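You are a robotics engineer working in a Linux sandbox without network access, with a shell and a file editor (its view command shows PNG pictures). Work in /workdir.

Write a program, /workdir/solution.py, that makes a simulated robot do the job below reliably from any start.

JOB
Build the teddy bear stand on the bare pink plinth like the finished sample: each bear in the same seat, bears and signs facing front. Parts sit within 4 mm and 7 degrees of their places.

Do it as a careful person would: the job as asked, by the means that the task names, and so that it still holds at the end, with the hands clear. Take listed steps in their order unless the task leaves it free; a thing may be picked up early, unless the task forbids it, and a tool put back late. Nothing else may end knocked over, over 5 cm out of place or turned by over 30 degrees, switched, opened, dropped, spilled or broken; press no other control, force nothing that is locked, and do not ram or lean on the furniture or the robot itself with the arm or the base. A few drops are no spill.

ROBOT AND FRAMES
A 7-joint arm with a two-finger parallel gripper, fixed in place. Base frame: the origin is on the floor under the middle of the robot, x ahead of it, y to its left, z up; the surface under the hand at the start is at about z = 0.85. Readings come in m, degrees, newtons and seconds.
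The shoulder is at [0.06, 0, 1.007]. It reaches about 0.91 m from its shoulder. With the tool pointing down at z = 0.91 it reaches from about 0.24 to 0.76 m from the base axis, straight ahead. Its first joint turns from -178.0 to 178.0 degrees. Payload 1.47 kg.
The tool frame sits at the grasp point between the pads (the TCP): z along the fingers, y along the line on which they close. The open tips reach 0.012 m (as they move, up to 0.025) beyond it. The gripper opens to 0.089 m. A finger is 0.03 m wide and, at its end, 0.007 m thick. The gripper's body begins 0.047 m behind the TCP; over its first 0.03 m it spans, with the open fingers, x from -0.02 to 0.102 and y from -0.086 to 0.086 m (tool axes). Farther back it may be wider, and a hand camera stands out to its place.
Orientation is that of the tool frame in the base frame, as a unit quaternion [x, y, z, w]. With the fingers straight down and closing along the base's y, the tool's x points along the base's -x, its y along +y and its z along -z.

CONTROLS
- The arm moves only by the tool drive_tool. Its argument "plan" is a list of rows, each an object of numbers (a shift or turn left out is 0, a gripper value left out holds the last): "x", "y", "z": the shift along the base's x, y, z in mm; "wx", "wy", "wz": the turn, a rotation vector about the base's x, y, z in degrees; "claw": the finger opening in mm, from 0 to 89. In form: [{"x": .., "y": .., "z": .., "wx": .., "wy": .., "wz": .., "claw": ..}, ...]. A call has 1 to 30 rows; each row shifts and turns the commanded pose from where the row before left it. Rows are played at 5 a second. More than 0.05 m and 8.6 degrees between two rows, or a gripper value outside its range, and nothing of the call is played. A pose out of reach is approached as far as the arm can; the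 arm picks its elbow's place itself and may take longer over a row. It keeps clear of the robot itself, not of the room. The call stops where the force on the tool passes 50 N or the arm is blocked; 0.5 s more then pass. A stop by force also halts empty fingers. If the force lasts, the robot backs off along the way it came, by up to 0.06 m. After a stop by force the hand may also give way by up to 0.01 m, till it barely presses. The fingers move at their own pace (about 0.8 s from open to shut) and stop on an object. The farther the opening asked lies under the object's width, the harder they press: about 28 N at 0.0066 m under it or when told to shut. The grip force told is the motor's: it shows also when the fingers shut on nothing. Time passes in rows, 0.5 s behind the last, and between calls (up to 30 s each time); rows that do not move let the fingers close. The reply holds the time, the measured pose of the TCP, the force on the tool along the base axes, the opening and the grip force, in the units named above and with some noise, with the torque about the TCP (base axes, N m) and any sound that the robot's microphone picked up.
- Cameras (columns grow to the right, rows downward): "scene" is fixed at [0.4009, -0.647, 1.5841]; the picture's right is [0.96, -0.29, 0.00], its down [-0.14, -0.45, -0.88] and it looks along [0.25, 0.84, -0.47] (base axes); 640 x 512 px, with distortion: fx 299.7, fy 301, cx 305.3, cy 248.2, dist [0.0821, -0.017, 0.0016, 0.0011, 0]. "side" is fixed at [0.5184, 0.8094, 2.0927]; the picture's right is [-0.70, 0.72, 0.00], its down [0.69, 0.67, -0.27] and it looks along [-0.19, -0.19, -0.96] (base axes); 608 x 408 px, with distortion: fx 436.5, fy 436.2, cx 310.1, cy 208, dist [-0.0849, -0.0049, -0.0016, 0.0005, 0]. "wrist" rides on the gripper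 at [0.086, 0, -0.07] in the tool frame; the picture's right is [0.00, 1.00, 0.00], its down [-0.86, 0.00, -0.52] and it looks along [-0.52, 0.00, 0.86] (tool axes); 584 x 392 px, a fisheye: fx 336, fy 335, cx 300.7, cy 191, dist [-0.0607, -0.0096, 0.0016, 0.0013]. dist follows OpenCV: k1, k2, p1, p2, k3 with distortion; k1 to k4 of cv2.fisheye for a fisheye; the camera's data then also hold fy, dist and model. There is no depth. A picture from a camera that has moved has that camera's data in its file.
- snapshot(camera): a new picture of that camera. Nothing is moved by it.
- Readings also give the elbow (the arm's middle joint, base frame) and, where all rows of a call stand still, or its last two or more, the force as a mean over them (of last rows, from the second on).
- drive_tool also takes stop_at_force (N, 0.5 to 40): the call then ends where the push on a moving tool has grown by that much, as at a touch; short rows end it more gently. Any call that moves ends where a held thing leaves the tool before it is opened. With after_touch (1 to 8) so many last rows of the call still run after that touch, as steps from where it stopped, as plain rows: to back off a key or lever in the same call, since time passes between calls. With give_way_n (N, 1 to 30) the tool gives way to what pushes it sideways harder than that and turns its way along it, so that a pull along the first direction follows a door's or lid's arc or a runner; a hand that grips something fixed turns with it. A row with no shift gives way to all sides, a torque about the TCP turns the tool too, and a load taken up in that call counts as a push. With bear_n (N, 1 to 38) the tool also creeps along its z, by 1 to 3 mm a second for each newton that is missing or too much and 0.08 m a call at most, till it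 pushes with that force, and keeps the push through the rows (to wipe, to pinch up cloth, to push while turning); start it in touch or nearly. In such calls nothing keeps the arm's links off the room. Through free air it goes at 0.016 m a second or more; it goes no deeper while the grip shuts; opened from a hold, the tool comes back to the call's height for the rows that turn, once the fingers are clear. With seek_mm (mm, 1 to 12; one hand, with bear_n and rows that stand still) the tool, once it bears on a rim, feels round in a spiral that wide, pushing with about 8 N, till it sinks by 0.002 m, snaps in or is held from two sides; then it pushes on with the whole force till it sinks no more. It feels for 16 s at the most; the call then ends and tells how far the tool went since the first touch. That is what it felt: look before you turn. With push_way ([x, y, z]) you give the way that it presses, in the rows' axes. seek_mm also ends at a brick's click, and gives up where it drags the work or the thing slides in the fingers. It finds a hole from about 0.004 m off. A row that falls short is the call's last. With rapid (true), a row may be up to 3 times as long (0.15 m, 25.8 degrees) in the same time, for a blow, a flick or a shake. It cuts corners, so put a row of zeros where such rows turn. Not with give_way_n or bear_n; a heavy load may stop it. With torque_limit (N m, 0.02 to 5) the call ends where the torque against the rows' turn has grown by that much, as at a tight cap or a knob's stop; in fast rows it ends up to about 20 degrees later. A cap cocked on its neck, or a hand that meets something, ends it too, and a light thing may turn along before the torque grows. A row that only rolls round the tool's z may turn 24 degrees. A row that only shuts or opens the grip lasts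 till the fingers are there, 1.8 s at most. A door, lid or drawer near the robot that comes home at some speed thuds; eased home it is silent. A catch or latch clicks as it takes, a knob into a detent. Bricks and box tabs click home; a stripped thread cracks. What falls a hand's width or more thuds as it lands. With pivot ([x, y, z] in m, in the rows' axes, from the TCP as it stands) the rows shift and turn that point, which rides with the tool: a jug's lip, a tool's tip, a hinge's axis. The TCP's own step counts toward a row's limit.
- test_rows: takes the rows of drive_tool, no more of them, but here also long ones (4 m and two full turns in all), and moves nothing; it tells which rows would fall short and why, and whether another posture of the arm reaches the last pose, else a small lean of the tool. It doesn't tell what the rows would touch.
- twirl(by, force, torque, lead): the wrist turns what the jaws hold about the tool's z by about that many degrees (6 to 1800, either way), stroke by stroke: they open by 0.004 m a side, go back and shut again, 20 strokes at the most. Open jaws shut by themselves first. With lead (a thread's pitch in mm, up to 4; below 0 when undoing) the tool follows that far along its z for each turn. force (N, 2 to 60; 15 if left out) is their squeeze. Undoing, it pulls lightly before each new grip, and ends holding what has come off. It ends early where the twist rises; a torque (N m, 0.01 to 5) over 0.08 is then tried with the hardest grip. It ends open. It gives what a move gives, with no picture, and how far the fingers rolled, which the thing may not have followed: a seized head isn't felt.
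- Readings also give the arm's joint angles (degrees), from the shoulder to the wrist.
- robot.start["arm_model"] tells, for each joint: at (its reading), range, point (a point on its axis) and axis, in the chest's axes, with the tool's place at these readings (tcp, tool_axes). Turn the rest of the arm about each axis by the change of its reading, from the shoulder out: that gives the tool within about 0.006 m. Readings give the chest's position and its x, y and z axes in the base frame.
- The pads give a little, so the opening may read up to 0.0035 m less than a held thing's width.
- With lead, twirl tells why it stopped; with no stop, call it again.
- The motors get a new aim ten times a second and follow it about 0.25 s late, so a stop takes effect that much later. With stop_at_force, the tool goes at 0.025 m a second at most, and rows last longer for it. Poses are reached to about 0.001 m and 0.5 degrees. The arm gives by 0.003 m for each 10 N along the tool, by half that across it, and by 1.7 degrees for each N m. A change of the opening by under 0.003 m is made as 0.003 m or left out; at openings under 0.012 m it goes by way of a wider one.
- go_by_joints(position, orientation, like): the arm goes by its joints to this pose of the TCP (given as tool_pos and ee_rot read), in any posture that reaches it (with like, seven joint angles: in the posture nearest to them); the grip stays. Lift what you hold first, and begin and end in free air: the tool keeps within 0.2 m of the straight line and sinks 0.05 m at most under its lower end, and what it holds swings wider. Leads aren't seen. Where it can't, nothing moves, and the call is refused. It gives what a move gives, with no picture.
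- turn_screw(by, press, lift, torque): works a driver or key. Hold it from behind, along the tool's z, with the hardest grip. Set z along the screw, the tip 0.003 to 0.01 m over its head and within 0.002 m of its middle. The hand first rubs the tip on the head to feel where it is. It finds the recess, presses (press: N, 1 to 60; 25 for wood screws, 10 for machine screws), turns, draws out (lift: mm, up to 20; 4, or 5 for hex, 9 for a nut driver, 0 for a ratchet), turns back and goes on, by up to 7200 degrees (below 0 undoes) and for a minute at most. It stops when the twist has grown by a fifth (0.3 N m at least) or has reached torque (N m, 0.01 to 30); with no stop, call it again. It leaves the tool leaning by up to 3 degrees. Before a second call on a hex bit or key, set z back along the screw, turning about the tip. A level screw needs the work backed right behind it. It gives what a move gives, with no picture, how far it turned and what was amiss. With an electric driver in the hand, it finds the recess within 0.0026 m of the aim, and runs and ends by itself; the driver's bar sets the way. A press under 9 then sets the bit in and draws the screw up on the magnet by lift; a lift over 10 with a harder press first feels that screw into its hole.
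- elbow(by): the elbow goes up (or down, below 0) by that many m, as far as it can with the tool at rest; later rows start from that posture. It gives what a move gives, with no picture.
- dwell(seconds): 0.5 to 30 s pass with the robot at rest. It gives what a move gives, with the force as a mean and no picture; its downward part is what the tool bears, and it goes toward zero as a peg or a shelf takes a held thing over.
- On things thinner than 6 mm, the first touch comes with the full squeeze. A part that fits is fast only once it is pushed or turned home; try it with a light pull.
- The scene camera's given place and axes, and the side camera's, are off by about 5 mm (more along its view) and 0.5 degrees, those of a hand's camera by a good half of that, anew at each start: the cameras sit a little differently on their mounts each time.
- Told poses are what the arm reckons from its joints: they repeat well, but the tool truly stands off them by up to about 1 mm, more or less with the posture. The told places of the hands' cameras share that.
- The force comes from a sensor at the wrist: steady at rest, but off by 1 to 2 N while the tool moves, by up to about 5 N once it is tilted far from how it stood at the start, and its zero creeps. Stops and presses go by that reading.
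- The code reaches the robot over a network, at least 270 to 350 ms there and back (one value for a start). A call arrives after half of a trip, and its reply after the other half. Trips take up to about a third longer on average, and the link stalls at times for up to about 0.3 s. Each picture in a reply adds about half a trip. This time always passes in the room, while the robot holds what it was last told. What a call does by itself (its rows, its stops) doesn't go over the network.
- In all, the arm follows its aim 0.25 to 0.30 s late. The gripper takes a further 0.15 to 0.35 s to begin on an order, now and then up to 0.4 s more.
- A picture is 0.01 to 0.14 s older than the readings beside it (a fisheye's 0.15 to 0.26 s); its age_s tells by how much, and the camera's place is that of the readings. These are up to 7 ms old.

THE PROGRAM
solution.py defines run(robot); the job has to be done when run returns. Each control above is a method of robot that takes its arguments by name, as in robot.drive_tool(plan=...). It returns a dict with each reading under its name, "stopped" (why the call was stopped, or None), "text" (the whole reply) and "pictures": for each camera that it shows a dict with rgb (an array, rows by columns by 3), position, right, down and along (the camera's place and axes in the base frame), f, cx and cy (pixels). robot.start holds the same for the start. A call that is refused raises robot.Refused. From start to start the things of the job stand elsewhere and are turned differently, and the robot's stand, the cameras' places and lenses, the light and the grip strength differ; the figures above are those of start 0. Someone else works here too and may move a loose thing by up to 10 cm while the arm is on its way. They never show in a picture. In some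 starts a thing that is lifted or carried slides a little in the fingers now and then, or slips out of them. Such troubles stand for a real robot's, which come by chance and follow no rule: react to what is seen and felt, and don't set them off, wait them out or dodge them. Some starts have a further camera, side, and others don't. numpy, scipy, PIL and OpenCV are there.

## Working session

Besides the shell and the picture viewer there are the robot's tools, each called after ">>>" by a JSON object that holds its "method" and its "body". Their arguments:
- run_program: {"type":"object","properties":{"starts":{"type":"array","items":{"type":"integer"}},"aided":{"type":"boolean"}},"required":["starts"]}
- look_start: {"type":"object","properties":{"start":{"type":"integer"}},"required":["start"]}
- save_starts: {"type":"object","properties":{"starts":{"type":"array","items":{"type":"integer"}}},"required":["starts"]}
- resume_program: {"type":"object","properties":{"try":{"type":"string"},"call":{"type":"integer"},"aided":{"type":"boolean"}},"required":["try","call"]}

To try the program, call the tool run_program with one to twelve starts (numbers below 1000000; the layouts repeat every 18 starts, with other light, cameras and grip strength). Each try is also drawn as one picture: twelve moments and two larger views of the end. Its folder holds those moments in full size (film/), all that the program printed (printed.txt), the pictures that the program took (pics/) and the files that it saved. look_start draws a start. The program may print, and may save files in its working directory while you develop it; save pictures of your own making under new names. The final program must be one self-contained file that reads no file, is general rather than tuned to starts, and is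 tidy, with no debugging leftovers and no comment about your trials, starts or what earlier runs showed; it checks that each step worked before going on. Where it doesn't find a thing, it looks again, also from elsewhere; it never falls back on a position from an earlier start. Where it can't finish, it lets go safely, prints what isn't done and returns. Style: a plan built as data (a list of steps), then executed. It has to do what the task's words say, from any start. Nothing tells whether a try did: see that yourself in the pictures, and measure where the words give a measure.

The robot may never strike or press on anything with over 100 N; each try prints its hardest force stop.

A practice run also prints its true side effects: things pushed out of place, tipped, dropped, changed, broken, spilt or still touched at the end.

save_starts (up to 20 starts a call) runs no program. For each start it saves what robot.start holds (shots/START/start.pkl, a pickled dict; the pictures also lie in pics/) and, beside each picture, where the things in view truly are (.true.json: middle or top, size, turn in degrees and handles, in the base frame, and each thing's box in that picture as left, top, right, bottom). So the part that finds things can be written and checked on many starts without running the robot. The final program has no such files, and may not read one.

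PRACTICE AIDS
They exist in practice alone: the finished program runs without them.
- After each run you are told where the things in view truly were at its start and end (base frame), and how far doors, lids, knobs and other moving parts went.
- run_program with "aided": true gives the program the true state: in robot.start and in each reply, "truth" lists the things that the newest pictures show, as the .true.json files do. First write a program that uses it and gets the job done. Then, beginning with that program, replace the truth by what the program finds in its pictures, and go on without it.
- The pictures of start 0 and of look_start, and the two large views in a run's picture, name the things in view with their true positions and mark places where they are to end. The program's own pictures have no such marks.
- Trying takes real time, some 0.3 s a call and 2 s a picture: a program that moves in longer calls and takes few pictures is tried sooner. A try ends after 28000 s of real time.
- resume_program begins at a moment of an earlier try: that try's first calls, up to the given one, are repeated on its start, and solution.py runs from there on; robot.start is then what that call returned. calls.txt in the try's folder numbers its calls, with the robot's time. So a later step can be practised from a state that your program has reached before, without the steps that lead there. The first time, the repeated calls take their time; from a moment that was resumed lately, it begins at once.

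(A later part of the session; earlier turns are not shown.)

```bash
cd /workdir && wc -l src/* dev/*.py dev/*.sh && cat src/f_builder.py
```

```text
   201 src/a_geometry.py
   232 src/b_models.py
   271 src/c_vision.py
   265 src/d_scene.py
   232 src/e_motion.py
   622 src/f_builder.py
    60 src/y_debug.py
    81 dev/base.py
    36 dev/bearfit.py
    21 dev/cam0.py
    21 dev/col.py
    38 dev/col2.py
    30 dev/drops.py
    32 dev/dry.py
    26 dev/e1.py
    18 dev/e2.py
    34 dev/e3.py
    15 dev/e4.py
     6 dev/e5.py
     5 dev/ed.py
    29 dev/fall.py
    25 dev/lay.py
    72 dev/lib.py
     6 dev/make.py
    11 dev/mont.py
    29 dev/partfit.py
    27 dev/replay.py
    23 dev/score.py
    21 dev/stock.py
    16 dev/t1.py
    22 dev/t10.py
    10 dev/t11.py
     9 dev/t2.py
     7 dev/t3.py
    10 dev/t4.py
    43 dev/t5.py
    23 dev/t6.py
    17 dev/t7.py
    20 dev/t8.py
    30 dev/t9.py
   107 dev/v1.py
     4 dev/d.sh
     4 dev/ev.sh
     1 dev/f.sh
     2 dev/fall.sh
     2 dev/mk.sh
  2816 total
# ---------------------------------------------------------------- moving and looking

@dataclass(eq=False)
class Hold:
    thing: Thing
    grip: Grip
    pose: np.ndarray  # of the part, in the tool frame
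    origin: np.ndarray  # where the part was taken from


class Mover:
    """Drives the arm and the fingers."""
    SAFE = TABLE + 0.28  # for the TCP over everything

    def __init__(self, robot):
        self.robot, self.reading, self.tool = robot, robot.start, tool_pose(robot.start)
        self.arm, self.scene, self.held = Arm(robot.start), Scene(), None

    def room(self, but=None):
        return Room(self.arm, self.scene, self.held.thing if self.held else but)

    def follow(self, poses, step=0.045, claw=None, **guard):
        """Drives the tool through the poses and rests there. Gives why it was stopped, or None."""
        rows, last = [], self.tool
        for pose in poses:
            shift, turn = pose[:3, 3] - last[:3, 3], rotvec(pose[:3, :3] @ last[:3, :3].T) / DEG
            count = int(np.ceil(max(np.linalg.norm(shift) / step, np.linalg.norm(turn) / 8) - 1e-3))
            rows += [dict(zip(('x', 'y', 'z', 'wx', 'wy', 'wz'), np.round(np.r_[shift / MM, turn] / count, 3)))
                     for _ in range(count)]
            last = pose if count else last
        rows.append({'x': 0})
        if claw is not None:
            rows = [{**row, 'claw': claw / MM} for row in rows]
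        for batch in np.array_split(rows, (len(rows) + 29) // 30):
            self.reading = self.robot.drive_tool(plan=list(batch), **guard)
            if self.reading['stopped']:
                break
        reached = tool_pose(self.reading)
        distance, angle = gap(reached, last)
        self.tool = trued(last) if distance < 1.5 * MM and angle < 1 and not self.reading['stopped'] else reached
        return self.reading['stopped'] or ('the arm fell short' if distance > 6 * MM or angle > 3 else None)

    def move(self, poses, **options):
        stopped = self.follow(poses, **options)
        if stopped:
            raise Trouble(stopped)

    def claw(self, opening):
        self.reading = self.robot.drive_tool(plan=[{'claw': opening / MM}])

    def holding(self):
        return self.held is not None and self.reading['opening'] > max(self.held.grip.width / 2, 1.5 * MM)

    def body(self):
        hand = PALM + fingers(self.reading['opening'])
        return hand + self.held.thing.kind.bulk.at(self.held.pose) if self.held else hand

    def go(self, pose, **options):
        """Takes the hand to the pose by a clear route."""
        self.move(self.room().route(self.tool, pose, self.body()), **options)

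    def above(self, pose):
        """A pose within reach high over this one; if need be the hand leans less there."""
        lean = unit(np.cross(pose[:3, 2], -UP)) * np.arccos(min(1, -pose[2, 2]))
        highs = (self.arm.raised(pivoted(pose, pose[:3, 3], share * lean), self.SAFE) for share in (0, 0.3, 0.6, 1))
        return next((high for high in highs if high is not None), shifted(pose, (self.SAFE - pose[2, 3]) * UP))

    def rise(self):
        if self.tool[2, 3] < self.SAFE - 0.015:
            try:
                self.go(self.above(self.tool))
            except Trouble:
                self.follow([shifted(self.tool, (self.SAFE - self.tool[2, 3]) * UP)], stop_at_force=10)

    def jump(self, pose):
        """Goes to the pose by the joints, with the elbow up. Gives whether the robot found a way."""
        joints = self.arm.joints(pose)
        if joints is None:
            return False
        try:
            self.reading = self.robot.go_by_joints(position=list(pose[:3, 3]), like=list(joints / DEG),
                                                   orientation=list(Rotation.from_matrix(pose[:3, :3]).as_quat()))
        except self.robot.Refused:
            print('    refused', pose[:3, 3].round(3), (joints / DEG).round(), self.reading['joint angles'])  #D
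            return False
        self.tool = tool_pose(self.reading)
        if self.reading['stopped']:
            raise Trouble(self.reading['stopped'])
        self.follow([])
        return True

    def fly(self, pose):
        """Takes the hand to a pose high over everything; if need be by way of one halfway there."""
        self.rise()
        bearing = np.clip((self.arm.polar(self.tool)[0] + self.arm.polar(pose)[0]) / 2, -80 * DEG, 80 * DEG)
        halfway = frame(hand_axes(bearing / DEG, 0), self.arm.point(bearing, 0.4, self.SAFE + 0.05))
        if not (self.jump(pose) or (self.jump(halfway) and self.jump(pose))):
            raise Trouble('the arm cannot get there')


class Lookout(Mover):
    """Keeps the scene up to date with the wrist camera."""
    SETTLED = np.array([1.5 * MM, 1.5 * MM, 0.5 * MM, 0.1 * DEG, 0.1 * DEG, 0.5 * DEG])

    def __init__(self, robot):
        super().__init__(robot)
        self.camera = Camera(robot.start['pictures']['wrist'])
        self.survey = []  # the overviews from before the work begins

    def look(self):
        view = View(self.camera, self.robot.snapshot(camera='wrist')['pictures']['wrist'], self.reading)
        self.tool = shifted(view.tool, 0.6 * (self.tool - view.tool)[:3, 3])
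        return view

    def look_at(self, target, ways):
        """Pictures of the target from high up, as near as can be to each (distance, turn from its bearing, slant)."""
        bearing, views = self.arm.polar(frame(origin=target))[0] / DEG, []
        aim = apply(self.camera.seat, np.array([0, -0.08, 1.0])) - self.camera.seat[:3, 3]
        options = lattice(np.arange(-0.08, 0.25, 0.04), np.arange(-60, 61, 15), np.arange(-36, 60, 6))
        for way in ways:
            for distance, turn, slant in way + options[np.argsort(np.linalg.norm(options / [0.08, 30, 15], axis=1))]:
                axes = hand_axes(bearing + turn, slant + 27)
                pose = frame(axes, target - axes @ (self.camera.seat[:3, 3] + distance * aim))
                if pose[2, 3] > self.SAFE - 0.01 and self.arm.reaches(pose):
                    with contextlib.suppress(Trouble):
                        self.fly(pose)
                        views.append(self.look())
                    break
        return views

    def look_round(self, target):
        return self.look_at(target, [(0.36, -70, -28), (0.36, 0, 32), (0.36, 70, -28)])

    def sweep(self, bearings):
        """Pictures of the table at these bearings, by turns of its near and of its far part."""
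        ways = itertools.cycle([(0.58, (0.46, 0, 20)), (0.68, (0.42, 0, -3))])
        return [view for bearing, (radius, way) in zip(bearings, ways)
                for view in self.look_at(self.arm.point(bearing * DEG, radius, TABLE), [way])]

    @property
    def bearing(self):
        return self.arm.polar(frame(origin=self.scene.plinth.middle))[0] / DEG

    def find_plinth(self):
        """Finds the plinth, and from it how the camera sits on its mount."""
        plinth, first = self.scene.plinth, self.arm.polar(self.tool)[0] / DEG
        View(self.camera, self.robot.start['pictures']['wrist'], self.robot.start)
        self.claw(0.089)
        for aside in (0, 30, -30, 60, -60, 90, -90, 120, -120):
            seen = best_of(self.scene.leads(plinth, self.sweep([np.clip(first + aside, -120, 120)])))
            if seen.colour < 0.3:
                continue
            views = self.look_at(seen.pose[:3, 3], [(0.38, -80, -20), (0.38, 0, 0), (0.38, 80, -20)])
            seen = sight(PLINTH, turns(seen.pose, range(0, 360, 10)), views, 0.03) if views else best_of([])
            if seen.colour > 0.4:
                pose, outline = fit(PLINTH.shape, seen.pose, views, reaches=(10, 6, 4, 3, 2, 2), mount=True)
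                print('plinth', pose[:3, 3], outline, self.camera.mount[:3, 3] / MM)  #D
                if outline > 0.65:
                    plinth.pose, self.survey = pose, views
                    return
                self.camera.mount = np.eye(4)
        raise Trouble('the plinth was not found')

    def study_sample(self, point):
        """Which bear has which seat and which sign which socket, if the sample stands near this point; else None."""
        pose, views = frame(origin=(*point[:2], TABLE)), []
        for way in ((0.42, 0, 35), (0.42, 35, 25), (0.42, -35, 45)):
            views += self.look_at(pose[:3, 3] + 0.08 * UP, [way])
            seen = sight(SAMPLE, turns(pose, range(0, 360, 20)), views, 0.15) if views else best_of([])
            if seen.likely:
                pose = seen.pose
                seated, lead = read_sample(pose, views, BEARS, SEATS)
                posted, sign_lead = read_sample(pose, views, SIGNS, SIGN_SOCKETS)
                print('sample', [n[:3] for n in seated + posted], np.round([lead, sign_lead, seen.colour, seen.outline], 2))  #D
                if min(lead, sign_lead) > 0.25:
                    self.scene.sample.pose = pose
                    self.survey += views
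                    return seated, posted
        return None

    def find_sample(self):
        for aside in (0, 55, -55, 90, -90):
            if aside:
                far = self.arm.point(np.clip(self.bearing + aside, -120, 120) * DEG, 0.85, TABLE)
                self.survey += self.look_at(far, [(0.55, 0, 40)])
            for point in blobs('plinth', TABLE + SAMPLE.patch[0], SAMPLE.patch[1], self.survey)[:3]:
                layout = np.linalg.norm(point - self.scene.plinth.middle) > 0.18 and self.study_sample(point)
                if layout:
                    return layout
        raise Trouble('the sample could not be read')

    def take_stock(self):
        """Finds all things and maps the table. Gives the sample's bears and signs."""
        self.find_plinth()
        self.survey += self.sweep(self.bearing + np.arange(-60, 61, 15))
        layout = self.find_sample()
        things = sorted(self.scene.things, key=lambda thing: (bool(thing.kind.grips), -thing.kind.middle[2]))
        for sure in (True, False):
            for thing in things:
                if thing.pose is None:
                    leads = self.scene.leads(thing, self.survey)
                    seen = best_of(leads) if sure else self.follow_up(thing, leads, self.survey, fallen=False)
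                    thing.lose(self.scene.plinth.pose)
                    thing.met = seen.certain if sure else seen.likely
                    if thing.met:
                        thing.pose = seen.pose
        self.scene.carve(self.survey)
        return layout

    def follow_up(self, thing, leads, views, fallen):
        """The best sighting after a closer look at the doubtful leads. The new pictures are added to the views."""
        sightings = []
        for seen in leads[:3]:
            if seen.merit + 0.2 < best_of(sightings).merit:
                break
            if not seen.certain:
                point = apply(seen.pose, thing.kind.patch[0] * UP)
                close = self.look_round(point)
                views += close
                again = self.scene.examine(thing, point, close, fallen)
                seen = best_of([seen, again]) if again.outline > 0.3 and gap(seen.pose, again.pose)[0] < 0.01 else again
            sightings.append(seen)
            if seen.certain:
                break
        return best_of(sightings)

    def search(self, thing, views):
        """Looks for a lost thing in these pictures, then round its last place, then over the whole table."""
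        seen = best_of([])
        for more in (list, lambda: self.look_round(thing.middle), lambda: self.sweep(self.bearing + np.arange(-60, 61, 15))):
            views = views + more()
            if views:
                leads = self.scene.leads(thing, views, fallen=bool(thing.kind.grips))
                seen = best_of([seen, self.follow_up(thing, leads, views, fallen=bool(thing.kind.grips))])
            if seen.good:
                break
        if seen.likely:
            thing.pose, thing.met = seen.pose, True
            self.scene.clutter = self.scene.clutter[thing.kind.bulk.at(seen.pose).distance(self.scene.clutter) > 0.015]
            print('    found', thing.name, round(seen.colour, 2), round(seen.outline, 2), self.robot.off(thing, seen.pose))  #D

    def check(self, thing, views):
        """Whether the pictures show the thing about where it was; if so, it is there from now on."""
        kind, hiding, standing = thing.kind, self.scene.hiding(thing, thing.pose), upright(thing.pose)
        sides, about = 2 if kind.lettered else kind.sides, frame(origin=thing.middle)
        seen = judge(kind, thing.pose, views, RESTING if standing else LYING, hiding, about)
        moved = sight(kind, turns(thing.pose, range(0, 360 // sides, 15) if standing else (0, -10, 10)), views, 0.015, hiding)
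        if moved.merit > seen.merit + 0.05:
            seen = moved
            seen.pose = min(kind.alike(seen.pose, sides), key=lambda pose: gap(pose, thing.pose)[1])
        print('    check', thing.name, round(seen.colour, 2), round(seen.outline, 2), 'moved %.1f mm %.1f deg' % tuple(np.array(gap(seen.pose, thing.pose)) * [1000, 1]), self.robot.off(thing, seen.pose))  #D
        unmoved = np.less(gap(seen.pose, thing.pose), (2 * MM, 3)).all() and seen.colour > 0 and seen.outline > 0.55
        if seen.likely or unmoved:
            thing.pose = seen.pose
        return seen.likely or unmoved

    def check_plinth(self, views):
        """Whether the pictures show the plinth where it was; if clearly so, its pose is taken from them."""
        plinth = self.scene.plinth
        hiding = self.scene.hiding(plinth, plinth.pose)
        if self.held:
            carried = self.held.thing.kind.shape.at(self.tool @ self.held.pose).blank()
            hiding = hiding + carried if hiding else carried
        pose, outline = fit(PLINTH.shape, plinth.pose, views, self.SETTLED, hiding=hiding, reaches=(4, 3, 2, 2))
        print('    plinth', round(outline, 2), ((pose - plinth.pose)[:3, 3] / MM).round(1), round(gap(pose, plinth.pose)[1], 2))  #D
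        if outline > 0.7:
            self.scene.move_plinth(pose)
< truncated lines 316-388 >
...eps from the ground up, given the sample's bears seat by seat and its signs socket by socket."""
    def frame_step(name, **order):
        return Step(name, FRAME[name][1], **order)
    middle_tier = ('long step', *seated[3:5])
    return [
        frame_step('left post'),
        frame_step('right post'),
        frame_step('long step', needs=('left post', 'right post')),
        *(Step(bear, seat, after=('long step',)) for bear, seat in zip(seated[:3], SEATS[:3])),
        *(Step(bear, seat, needs=('long step',)) for bear, seat in zip(seated[3:5], SEATS[3:5])),
        frame_step('tall post', after=middle_tier),
        frame_step('square step', needs=('tall post',), after=middle_tier),
        *(Step(sign, socket) for sign, socket in zip(posted, SIGN_SOCKETS)),
        Step(seated[5], SEATS[5], needs=('square step',)),
    ]


class Builder(Lookout):
    """Works through the plan."""
    TRIES = 10  # for each step
    CLOSE, HOME = (2.8 * MM, 5), (4 * MM, 7)  # how far a part may be seen off its place: loose, and felt to go home
    HOPS = [radius * MM * euler(z=angle)[0] for radius, count in ((0, 3), (0.9, 5), (1.8, 8), (2.8, 10))
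            for angle in np.arange(count) * 360 / count]  # where to try a part that meets the rim of its hole

    def __init__(self, robot):
        super().__init__(robot)
        self.plan, self.tries = [], collections.Counter()
        self.taken = collections.defaultdict(list)  # for each part, the tool's poses in which it was to be taken

    # ---- one part

    def pick(self, thing, grip):
        take = thing.pose @ grip.pose
        opening, _ = self.room(but=thing).spread(grip, [take, backed(take, 0.025)])
        self.fly(self.above(backed(take, APPROACH)))
        view = self.look()
        if view.shows(thing.middle) and not self.check(thing, [view]):
            raise Trouble(f'the {thing.name} is not where it was')
        self.go(backed(thing.pose @ grip.pose, APPROACH), claw=opening)
        if not self.check(thing, [self.look()]) or gap(thing.pose @ grip.pose, take)[1] > 12:
            raise Trouble(f'the {thing.name} is not as it was')
        take = thing.pose @ grip.pose
        self.move([backed(take, APPROACH - 0.005)])
        self.move([take], step=0.005, stop_at_force=8)
        if not self.check(thing, [self.look()]) or np.greater(gap(thing.pose @ grip.pose, take), (4 * MM, 8)).any():
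            raise Trouble(f'the {thing.name} has moved')
        self.move([thing.pose @ grip.pose], step=0.005, stop_at_force=8)
        self.claw(0)
        print('    grip', self.reading['opening'], round(grip.width, 4), self.reading['grasp_force'], self.reading['ft_force'])  #D
        if abs(self.reading['opening'] - grip.width) > (5 if upright(thing.pose) else 9) * MM or self.reading['opening'] < MM:
            self.claw(opening)
            raise Trouble(f'the fingers did not close on the {thing.name} as they should')
        self.held = Hold(thing, grip, inv(grip.pose), thing.pose)
        thing.lose(thing.pose)
        self.move([shifted(self.tool, thing.kind.lift if upright(thing.last) else 6 * MM * UP)], step=0.012)

    def hover(self, pose):
        """Carries the held part to over this pose, high enough for one that has slid down; gives a picture from there."""
        low = shifted(pose, self.held.thing.kind.lift) @ inv(self.held.pose)
        high = shifted(low, 0.02 * UP)
        self.go(high if self.arm.reaches(high) and self.room().clearance(self.body(), [high]) > 3 * MM else low)
        view = self.look()
        self.check_held(view)
        return view

    def line_up(self, place, height):
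        """Brings the held part to this height over its place, guided by the camera; gives the tool's pose for it."""
        kind = self.held.thing.kind
        skew = min(1, 0.5 * MM / kind.bulk.half[0, 0] / DEG) if kind.sunk else 2
        for _ in range(5):
            view = self.look()
            self.check_held(view)
            self.check_plinth([view])
            part, goal = self.tool @ self.held.pose, shifted(self.scene.plinth.pose @ place, height * UP)
            distance, angle = gap(part, goal)
            if distance < 2.5 * MM and angle < skew:
                break
            tool = goal @ inv(self.held.pose) if angle > skew else shifted(self.tool, (goal - part)[:3, 3])
            if angle > 4 and self.room().room_for(self.held.grip, [shifted(tool, -height * UP), tool]) < MM:
                raise Trouble(f'the {self.held.thing.name} has turned too far in the fingers')
            self.move([shifted(tool, max(0, part[2, 3] - goal[2, 3]) * UP), tool], step=0.01)
        return shifted(self.tool, (goal - self.tool @ self.held.pose)[:3, 3])

    def lower(self, over, height, force):
        """Lowers the held part from this pose till it is borne; gives how much higher that is than expected."""
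        self.follow([over, shifted(over, -(height + 8 * MM) * UP)], step=0.003, stop_at_force=force)
        high = self.tool[2, 3] - over[2, 3] + height
        print('    seated', round(high / MM, 1), self.reading['ft_force'])  #D
        if not self.holding():
            raise Trouble(f'the {self.held.thing.name} slipped out')
        if not self.reading['stopped'] and high < -7 * MM:
            raise Trouble(f'nothing bears the {self.held.thing.name}')
        return high

    def put(self, place):
        """Sets the held part at this place on the plinth."""
        thing, plinth = self.held.thing, self.scene.plinth
        sunk = thing.kind.sunk
        if not self.check_plinth([self.hover(plinth.pose @ place)]):
            self.refind_plinth(self.look_at(plinth.middle, [(0.4, 0, 0)]) or [self.look()])
            self.hover(plinth.pose @ place)
        height = sunk + 3 * MM
        for aside in self.HOPS if sunk else self.HOPS[:2]:
            high = self.lower(shifted(self.line_up(place, height), aside), height, 6 if sunk else 4)
            if high < max(sunk / 2, 5 * MM):
                self.let_go(plinth.pose @ place)
                return
            self.move([shifted(self.tool, max(height - high, 3 * MM) * UP)])
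        raise Trouble(f'the {thing.name} did not go home')

    def set_down(self, pose):
        """Sets the held part at this pose on the table or in the holder."""
        lift = self.held.thing.kind.lift
        self.hover(pose)
        self.hover(pose)
        over = shifted(pose, lift) @ inv(self.held.pose)
        for aside in self.HOPS[:8]:
            self.move([over], step=0.012)
            if self.lower(shifted(over, aside), lift[2], 4) < 8 * MM:
                self.let_go(pose)
                return
        raise Trouble(f'something is under the {self.held.thing.name}')

    def let_go(self, pose):
        """Leaves the held part where it is borne, and checks that it stands at this pose."""
        thing, ways = self.held.thing, [shifted(self.tool, 0.045 * UP), backed(self.tool, 0.045)]
        self.claw(self.room().spread(self.held.grip, [self.tool, ways[0]])[0])
        self.held, thing.pose = None, pose
        rooms = [self.room().clearance(self.body(), self.arm.sweep(self.tool, away)) for away in ways]
        back = self.tool[2, 2] > -np.cos(45 * DEG) and rooms[1] > rooms[0] - MM and self.arm.reaches(ways[1])
        self.move([ways[int(back)]], step=0.02)
        if not self.check(thing, [self.look()]):
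            raise Trouble(f'the {thing.name} is not seen where it was put')

    def do(self, move):
        self.taken[move.thing.name].append(move.thing.pose @ move.grip.pose)
        self.pick(move.thing, move.grip)
        self.leave(move.place)

    def leave(self, pose):
        if self.scene.on_plinth(pose[:3, 3]) and upright(pose):
            self.put(inv(self.scene.plinth.pose) @ pose)
        else:
            self.set_down(pose)

    def parking(self):
        """A place for the held part: where it came from, else the nearest that is free."""
        room, kind, part = self.room(), self.held.thing.kind, self.tool @ self.held.pose
        places = [place for lie in [np.eye(4), kind.rest_like(part)] for place in room.free_places(kind, lie)]
        places.sort(key=lambda place: np.dot(gap(place, part), [500, 1]))
        for place in [self.held.origin] * (not self.scene.on_plinth(self.held.origin[:3, 3])) + places:
            if room.room_for(self.held.grip, [place @ inv(self.held.pose)]) > MM:
                return place
        raise Trouble('there is no free place')

    def free_hand(self):
        """Sets down whatever the fingers still hold, and takes the hand up."""
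        if self.holding():
            with contextlib.suppress(Trouble):
                self.move([shifted(self.tool, self.held.thing.kind.lift)], step=0.012)
                self.set_down(self.parking())
        if self.holding():
            self.follow([shifted(self.tool, (TABLE - self.tool[2, 3]) * UP)], step=0.004, stop_at_force=4)
            self.claw(min(self.reading['opening'] + 0.012, 0.089))
        if self.held:
            self.held.thing.lose(self.tool @ self.held.pose)
            self.held = None
        self.follow([shifted(self.tool, 0.03 * UP)], step=0.012)
        self.rise()
        self.claw(0.089)

    # ---- what comes next

    def in_place(self, step):
        thing = self.scene.parts[step.part]
        limits, places = self.HOME if thing.kind.sunk else self.CLOSE, thing.kind.alike(self.scene.plinth.pose @ step.place)
        return thing.pose is not None and any(np.less(gap(thing.pose, place), limits).all() for place in places)

    def bearers(self):
        """The parts that are known to be in place because they bear others that are."""
        names = set()
        for step in reversed(self.plan):
            if step.part in names or self.in_place(step):
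                names.update(step.needs)
        return names

    def open_steps(self):
        return [step for step in self.plan if step.part not in self.bearers() and not self.in_place(step)]

    def given_up(self):
        return {name for name, count in self.tries.items() if count >= self.TRIES}

    def ready(self, step):
        """Whether what bears the part is in place, and nothing else lies where it is to go."""
        waiting = {other.part for other in self.open_steps()}
        place = self.scene.parts[step.part].kind.bulk.at(self.scene.plinth.pose @ step.place)
        others = [self.scene.parts[name] for name in waiting - {step.part}]
        return waiting.isdisjoint(step.needs) and all(
            place.distance(apply(other.pose, other.kind.skin)).min() > 0 for other in others if other.pose is not None)

    def due(self, patient):
        """The steps that may come next, in the plan's order."""
        steps = {step.part: step for step in self.open_steps() if step.part not in self.given_up()}
        return [step for step in steps.values() if self.ready(step) and not (patient and steps.keys() & step.after)]

    def astray(self):
        """The steps whose parts are on the plinth but not in their places."""
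        names = {thing.name for thing in self.scene.others() if self.scene.on_plinth(thing.middle)} - self.given_up()
        return [step for step in self.open_steps() if step.part in names]

    def stations(self, step, room):
        """Where the part may go next, and on from there: its place, upright somewhere else, somewhere as it lies."""
        thing, place = self.scene.parts[step.part], self.scene.plinth.pose @ step.place
        kind, ready = thing.kind, self.ready(step)
        if ready and (upright(thing.pose) or kind.lettered):
            yield kind.alike(place), []
        standing = kind.alike(place, 4) * ready if kind.lettered else room.free_places(kind, np.eye(4))
        yield standing, kind.alike(place) if ready and upright(thing.pose) else []
        if standing and kind.holds and not upright(thing.pose):
            yield room.free_places(kind, kind.rest_like(thing.pose)), standing

    def move_for(self, step, least, anyhow):
        """A move with this much room round the hand that takes the part to its place or nearer to that; or None."""
        thing = self.scene.parts[step.part]
        if thing.pose is None:
            self.tries[step.part] += 3
            self.search(thing, [])
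        if thing.pose is None or (anyhow and (upright(thing.pose) or not thing.kind.holds)):
            return None
        room, kind = self.room(but=thing), thing.kind
        ways = [grip for grip in (kind.makeshifts if anyhow else kind.grips_at)(thing.pose)
                if room.room_to_take(kind, grip, thing.pose) > least]
        for places, goals in self.stations(step, room) if ways else ():
            if places and not (anyhow and upright(places[0])):
                if move := room.choose(thing, ways, places, goals, least, self.taken[step.part]):
                    return move
        print('    no grip', thing.name, least, anyhow, len(ways))  #D
        return None

    def next_move(self):
        """The first due move with room to spare; failing that with less, by any grip or out of the plan's order."""
        roomy, tight = [(6, False), (3, False), (3, True)], [(0.5, False), (0.5, True)]
        for steps, levels in ((self.astray(), roomy + tight), (self.due(True), roomy), (self.due(False), roomy[1:] + tight)):
            for (least, anyhow), step in itertools.product(levels, steps):
                if move := self.move_for(step, least * MM, anyhow):
                    return move
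        return None

    # ---- the whole

    def work(self):
        """Makes the moves that can be made; after any trouble it looks at how things stand."""
        while move := self.next_move():
            print(move.thing.name, self.reading['clock'])  #D
            self.tries[move.thing.name] += 1
            try:
                self.do(move)
            except (Trouble, self.robot.Refused) as trouble:
                print(f'{move.thing.name}: {trouble}')
                self.free_hand()
                self.audit(move.thing.middle, self.bearers() | self.given_up())

    def run(self):
        try:
            self.plan = make_plan(*self.take_stock())
            for _ in range(4):
                self.work()
                print('final look', self.reading['clock'])  #D
                for step in self.due(patient=False):
                    self.audit(self.scene.parts[step.part].middle, self.bearers() | self.given_up())
                self.audit(self.scene.plinth.middle + 0.06 * UP, self.bearers() | self.given_up())
                if not self.due(patient=False) and not self.astray():
                    break
        except (Trouble, self.robot.Refused) as trouble:
            print(f'Stopped: {trouble}')
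            self.free_hand()
        missing = [step.part for step in self.open_steps()] if self.plan else list(self.scene.parts)
        print(f'Not in place: {", ".join(missing)}.' if missing else 'The stand is built.')


def run(robot):
    return debug_run(robot)  #D
    Builder(robot).run()
```

```bash
cd /workdir && sed -n 232,322p src/f_builder.py; cat src/y_debug.py
```

```text
            if views:
                leads = self.scene.leads(thing, views, fallen=bool(thing.kind.grips))
                seen = best_of([seen, self.follow_up(thing, leads, views, fallen=bool(thing.kind.grips))])
            if seen.good:
                break
        if seen.likely:
            thing.pose, thing.met = seen.pose, True
            self.scene.clutter = self.scene.clutter[thing.kind.bulk.at(seen.pose).distance(self.scene.clutter) > 0.015]
            print('    found', thing.name, round(seen.colour, 2), round(seen.outline, 2), self.robot.off(thing, seen.pose))  #D

    def check(self, thing, views):
        """Whether the pictures show the thing about where it was; if so, it is there from now on."""
        kind, hiding, standing = thing.kind, self.scene.hiding(thing, thing.pose), upright(thing.pose)
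        sides, about = 2 if kind.lettered else kind.sides, frame(origin=thing.middle)
        seen = judge(kind, thing.pose, views, RESTING if standing else LYING, hiding, about)
        moved = sight(kind, turns(thing.pose, range(0, 360 // sides, 15) if standing else (0, -10, 10)), views, 0.015, hiding)
        if moved.merit > seen.merit + 0.05:
            seen = moved
            seen.pose = min(kind.alike(seen.pose, sides), key=lambda pose: gap(pose, thing.pose)[1])
        print('    check', thing.name, round(seen.colour, 2), round(seen.outline, 2), 'moved %.1f mm %.1f deg' % tuple(np.array(gap(seen.pose, thing.pose)) * [1000, 1]), self.robot.off(thing, seen.pose))  #D
        unmoved = np.less(gap(seen.pose, thing.pose), (2 * MM, 3)).all() and seen.colour > 0 and seen.outline > 0.55
        if seen.likely or unmoved:
            thing.pose = seen.pose
        return seen.likely or unmoved

    def check_plinth(self, views):
        """Whether the pictures show the plinth where it was; if clearly so, its pose is taken from them."""
        plinth = self.scene.plinth
        hiding = self.scene.hiding(plinth, plinth.pose)
        if self.held:
            carried = self.held.thing.kind.shape.at(self.tool @ self.held.pose).blank()
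            hiding = hiding + carried if hiding else carried
        pose, outline = fit(PLINTH.shape, plinth.pose, views, self.SETTLED, hiding=hiding, reaches=(4, 3, 2, 2))
        print('    plinth', round(outline, 2), ((pose - plinth.pose)[:3, 3] / MM).round(1), round(gap(pose, plinth.pose)[1], 2))  #D
        if outline > 0.7:
            self.scene.move_plinth(pose)
        return outline > 0.45

    def refind_plinth(self, views):
        """Looks for the plinth round its last place."""
        plinth = self.scene.plinth
        seen = sight(PLINTH, turns(plinth.pose, range(-90, 91, 10)), views, 0.12)
        pose, outline = fit(PLINTH.shape, seen.pose, views, hiding=self.scene.hiding(plinth, seen.pose))
        print('    plinth again', round(seen.colour, 2), round(outline, 2), gap(pose, plinth.pose))  #D
        if outline > 0.55:
            self.scene.move_plinth(pose)

    def check_held(self, view):
        """Finds how the part sits in the fingers: as it did, unless a slide fits the picture clearly better."""
        kind, pose = self.held.thing.kind, view.tool @ self.held.pose
        about = view.tool @ frame(origin=(0, 0, fingertip(self.held.grip.width) - PAD))
        firm = np.array([1.5 * MM, 0.5 * MM, 0.3 * MM, 0.3 * DEG, 0.3 * DEG, 0.4 * DEG])
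        loose = np.array([5 * MM, 1 * MM, 5 * MM, 1.5 * DEG, 5 * DEG, 1.5 * DEG])
        seen = judge(kind, pose, [view], firm, about=about)
        slid = [judge(kind, pose, [view], loose, about=about)]
        if seen.outline < 0.7:
            line = np.arange(-12, 13, 3) * MM
            shifts = lattice(line, [0], line) @ view.tool[:3, :3].T
            for angles in np.arange(-28, 29, 4).reshape(-1, 3):
                poses = [pivoted(pose, about[:3, 3], angle * DEG * about[:3, 1]) for angle in angles]
                slid.append(judge(kind, match(kind.shape, poses, [view], shifts)[0], [view], loose, about=about))
        slid = best_of(slid)
        risen = max(0, (apply(slid.pose, kind.middle) - apply(pose, kind.middle))[2])
        doubt = 0.12 + min(0.2, 0.05 * risen / MM) + 0.008 * gap(slid.pose, pose)[1]
        print('    held %.2f %.2f | %.2f %.2f' % (seen.colour, seen.outline, slid.colour, slid.outline), end=' ')  #D
        if slid.likely and slid.merit > seen.merit + doubt:
            seen = slid
            print('SLID', end=' ')  #D
        change = inv(about) @ seen.pose @ self.held.grip.pose @ inv(view.tool) @ about  #D
        print((change[:3, 3] / MM).round(1), (rotvec(change[:3, :3]) / DEG).round(1), self.robot.off(self.held.thing, seen.pose))  #D
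        self.held.pose = inv(view.tool) @ seen.pose

    def missed(self, thing, views):
        """Whether the pictures have a good view of the thing's place and do not show it there."""
        seeing = [view for view in best_views(thing.middle, views) if self.scene.exposed(thing, view) > 0.4]
        return len(seeing) > 1 and not self.check(thing, seeing)

    def audit(self, point, spared):
        """Looks round this point, checks all parts near it but the spared, and searches for what is lost."""
        views = self.look_round(point)
        if views and np.linalg.norm(self.scene.plinth.middle - point) < 0.2 and not self.check_plinth(views):
            self.refind_plinth(views)
        parts = [part for name, part in self.scene.parts.items() if name not in spared]
        lost = [part for part in parts if part.pose is None]
        missed = [part for part in parts
                  if part not in lost and np.linalg.norm(part.middle - point) < 0.2 and self.missed(part, views)]
        for part in missed:
            part.lose(part.pose)
        for part in lost + missed:
            if part in missed:
                part.pose = part.last


import pickle, sys, traceback, time as _time
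class Logged:
    NAMES = {'plinth': 'bear stand plinth', 'sample': 'finished sample', 'holder': 'post holder', 'left post': 'short post', 'right post': 'short post'}
    def __init__(s, robot):
        s.robot, s.start, s.Refused, s.log, s.truth, s.n = robot, robot.start, robot.Refused, [('start', {}, s.pack(robot.start))], robot.start.get('truth'), 0
    def pack(s, r):
        r = dict(r); r['pictures'] = {k: {**p, 'rgb': cv2.imencode('.png', p['rgb'])[1]} for k, p in (r.get('pictures') or {}).items() if k == 'wrist'}
        return r
    def __getattr__(s, name):
        def call(**kw):
            if s.log[-1][2].get('clock', 0) - s.start['clock'] > MODE.get('cap', 2400): raise SystemExit('cap')
            r = getattr(s.robot, name)(**kw); s.log.append((name, kw, s.pack(r)))
            if name == 'snapshot':
                s.truth = r.get('truth'); print('  [pic %d call %d]' % (s.n, len(s.log) - 1)); s.n += 1
            if r.get('stopped'): print('  [call %d stopped: %s]' % (len(s.log) - 1, r['stopped'][:45]))
            snd = [l for l in r['text'].split('\n') if 'sound' in l or 'heard' in l]
            if snd: print('  [call %d %s]' % (len(s.log) - 1, snd))
            return r
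        return call
    def off(s, thing, pose):
        name = s.NAMES.get(thing.name, 'pocket bear' if 'bear' in thing.name else thing.name)
        c = thing.kind.bulk.at(pose).corners().reshape(-1, 3); c = apply(pose, np.array([0, 0, thing.kind.bulk.corners()[..., 2].max() / 2]))
        ts = [t for t in s.truth or [] if t['name'] == name]
        if not ts: return ''
        t = min(ts, key=lambda t: np.linalg.norm(c - t['centre'])); sym = 360 / thing.kind.sides
        return 'TRUE off %s yaw %.1f tilt %s' % (((c - t['centre']) / MM).round(1), (np.arctan2(pose[1, 0], pose[0, 0]) / DEG - t.get('yaw', 0) + sym / 2) % sym - sym / 2, t.get('tilt'))
    def __enter__(s):
        s.out = sys.stdout; sys.stdout = open('debug.txt', 'w', buffering=1); s.t = _time.process_time()
    def __exit__(s, kind, err, tb):
        if err: traceback.print_exception(err, file=sys.stdout)
        sys.stdout = s.out; print(open('debug.txt').read().strip().split('\n')[-1][:200]); pickle.dump(s.log, open('log.pkl', 'wb'))
        print('cpu', round(_time.process_time() - s.t), 'pics', s.n, repr(err))
        return True

MODE = {}
def debug_run(robot):
    robot = Logged(robot); S = []
    class B(Builder):
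        def next_move(b):
            S.append(dict(step=None, call=len(robot.log) - 1, poses={t.name: (t.pose, t.last) for t in b.scene.things}, clutter=b.scene.clutter, bare=b.scene.bare,
                          mount=b.camera.mount, tool=b.tool, plan=[(p.part, p.place, p.needs, p.after) for p in b.plan]))
            pickle.dump(S, open('states.pkl', 'wb'))
            if MODE.get('survey'):
                for t in b.scene.things: print(t.name, t.pose is not None)
                raise SystemExit
            return super().next_move()
        def go(b, pose, **k):
            name = b.held and b.held.thing.name
            if name in drops and np.linalg.norm((pose - b.tool)[:2, 3]) > 0.05:
                drops.remove(name); path = b.room().route(b.tool, pose, b.body())
                first = next(i for i, p in enumerate(path) if np.linalg.norm((p - b.tool)[:2, 3]) > 0.02)
                n = first + int(rng.random() ** 2 * MODE.get('far', 1) * (len(path) - first)); print('INJECT drop', name, n, len(path))
                b.move(path[:n + 1]); b.claw(min(.089, b.reading['opening'] + .012)); b.held.grip = Grip(b.held.grip.pose, 1, 0); raise Trouble('the held thing left the tool')
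            return super().go(pose, **k)
    rng = np.random.default_rng(int(robot.start['pictures']['wrist']['rgb'].sum()) + MODE.get('salt', 0))
    drops = [str(rng.choice(group)) for group in MODE.get('drop', [])]
    with robot:
        B(robot).run()
```

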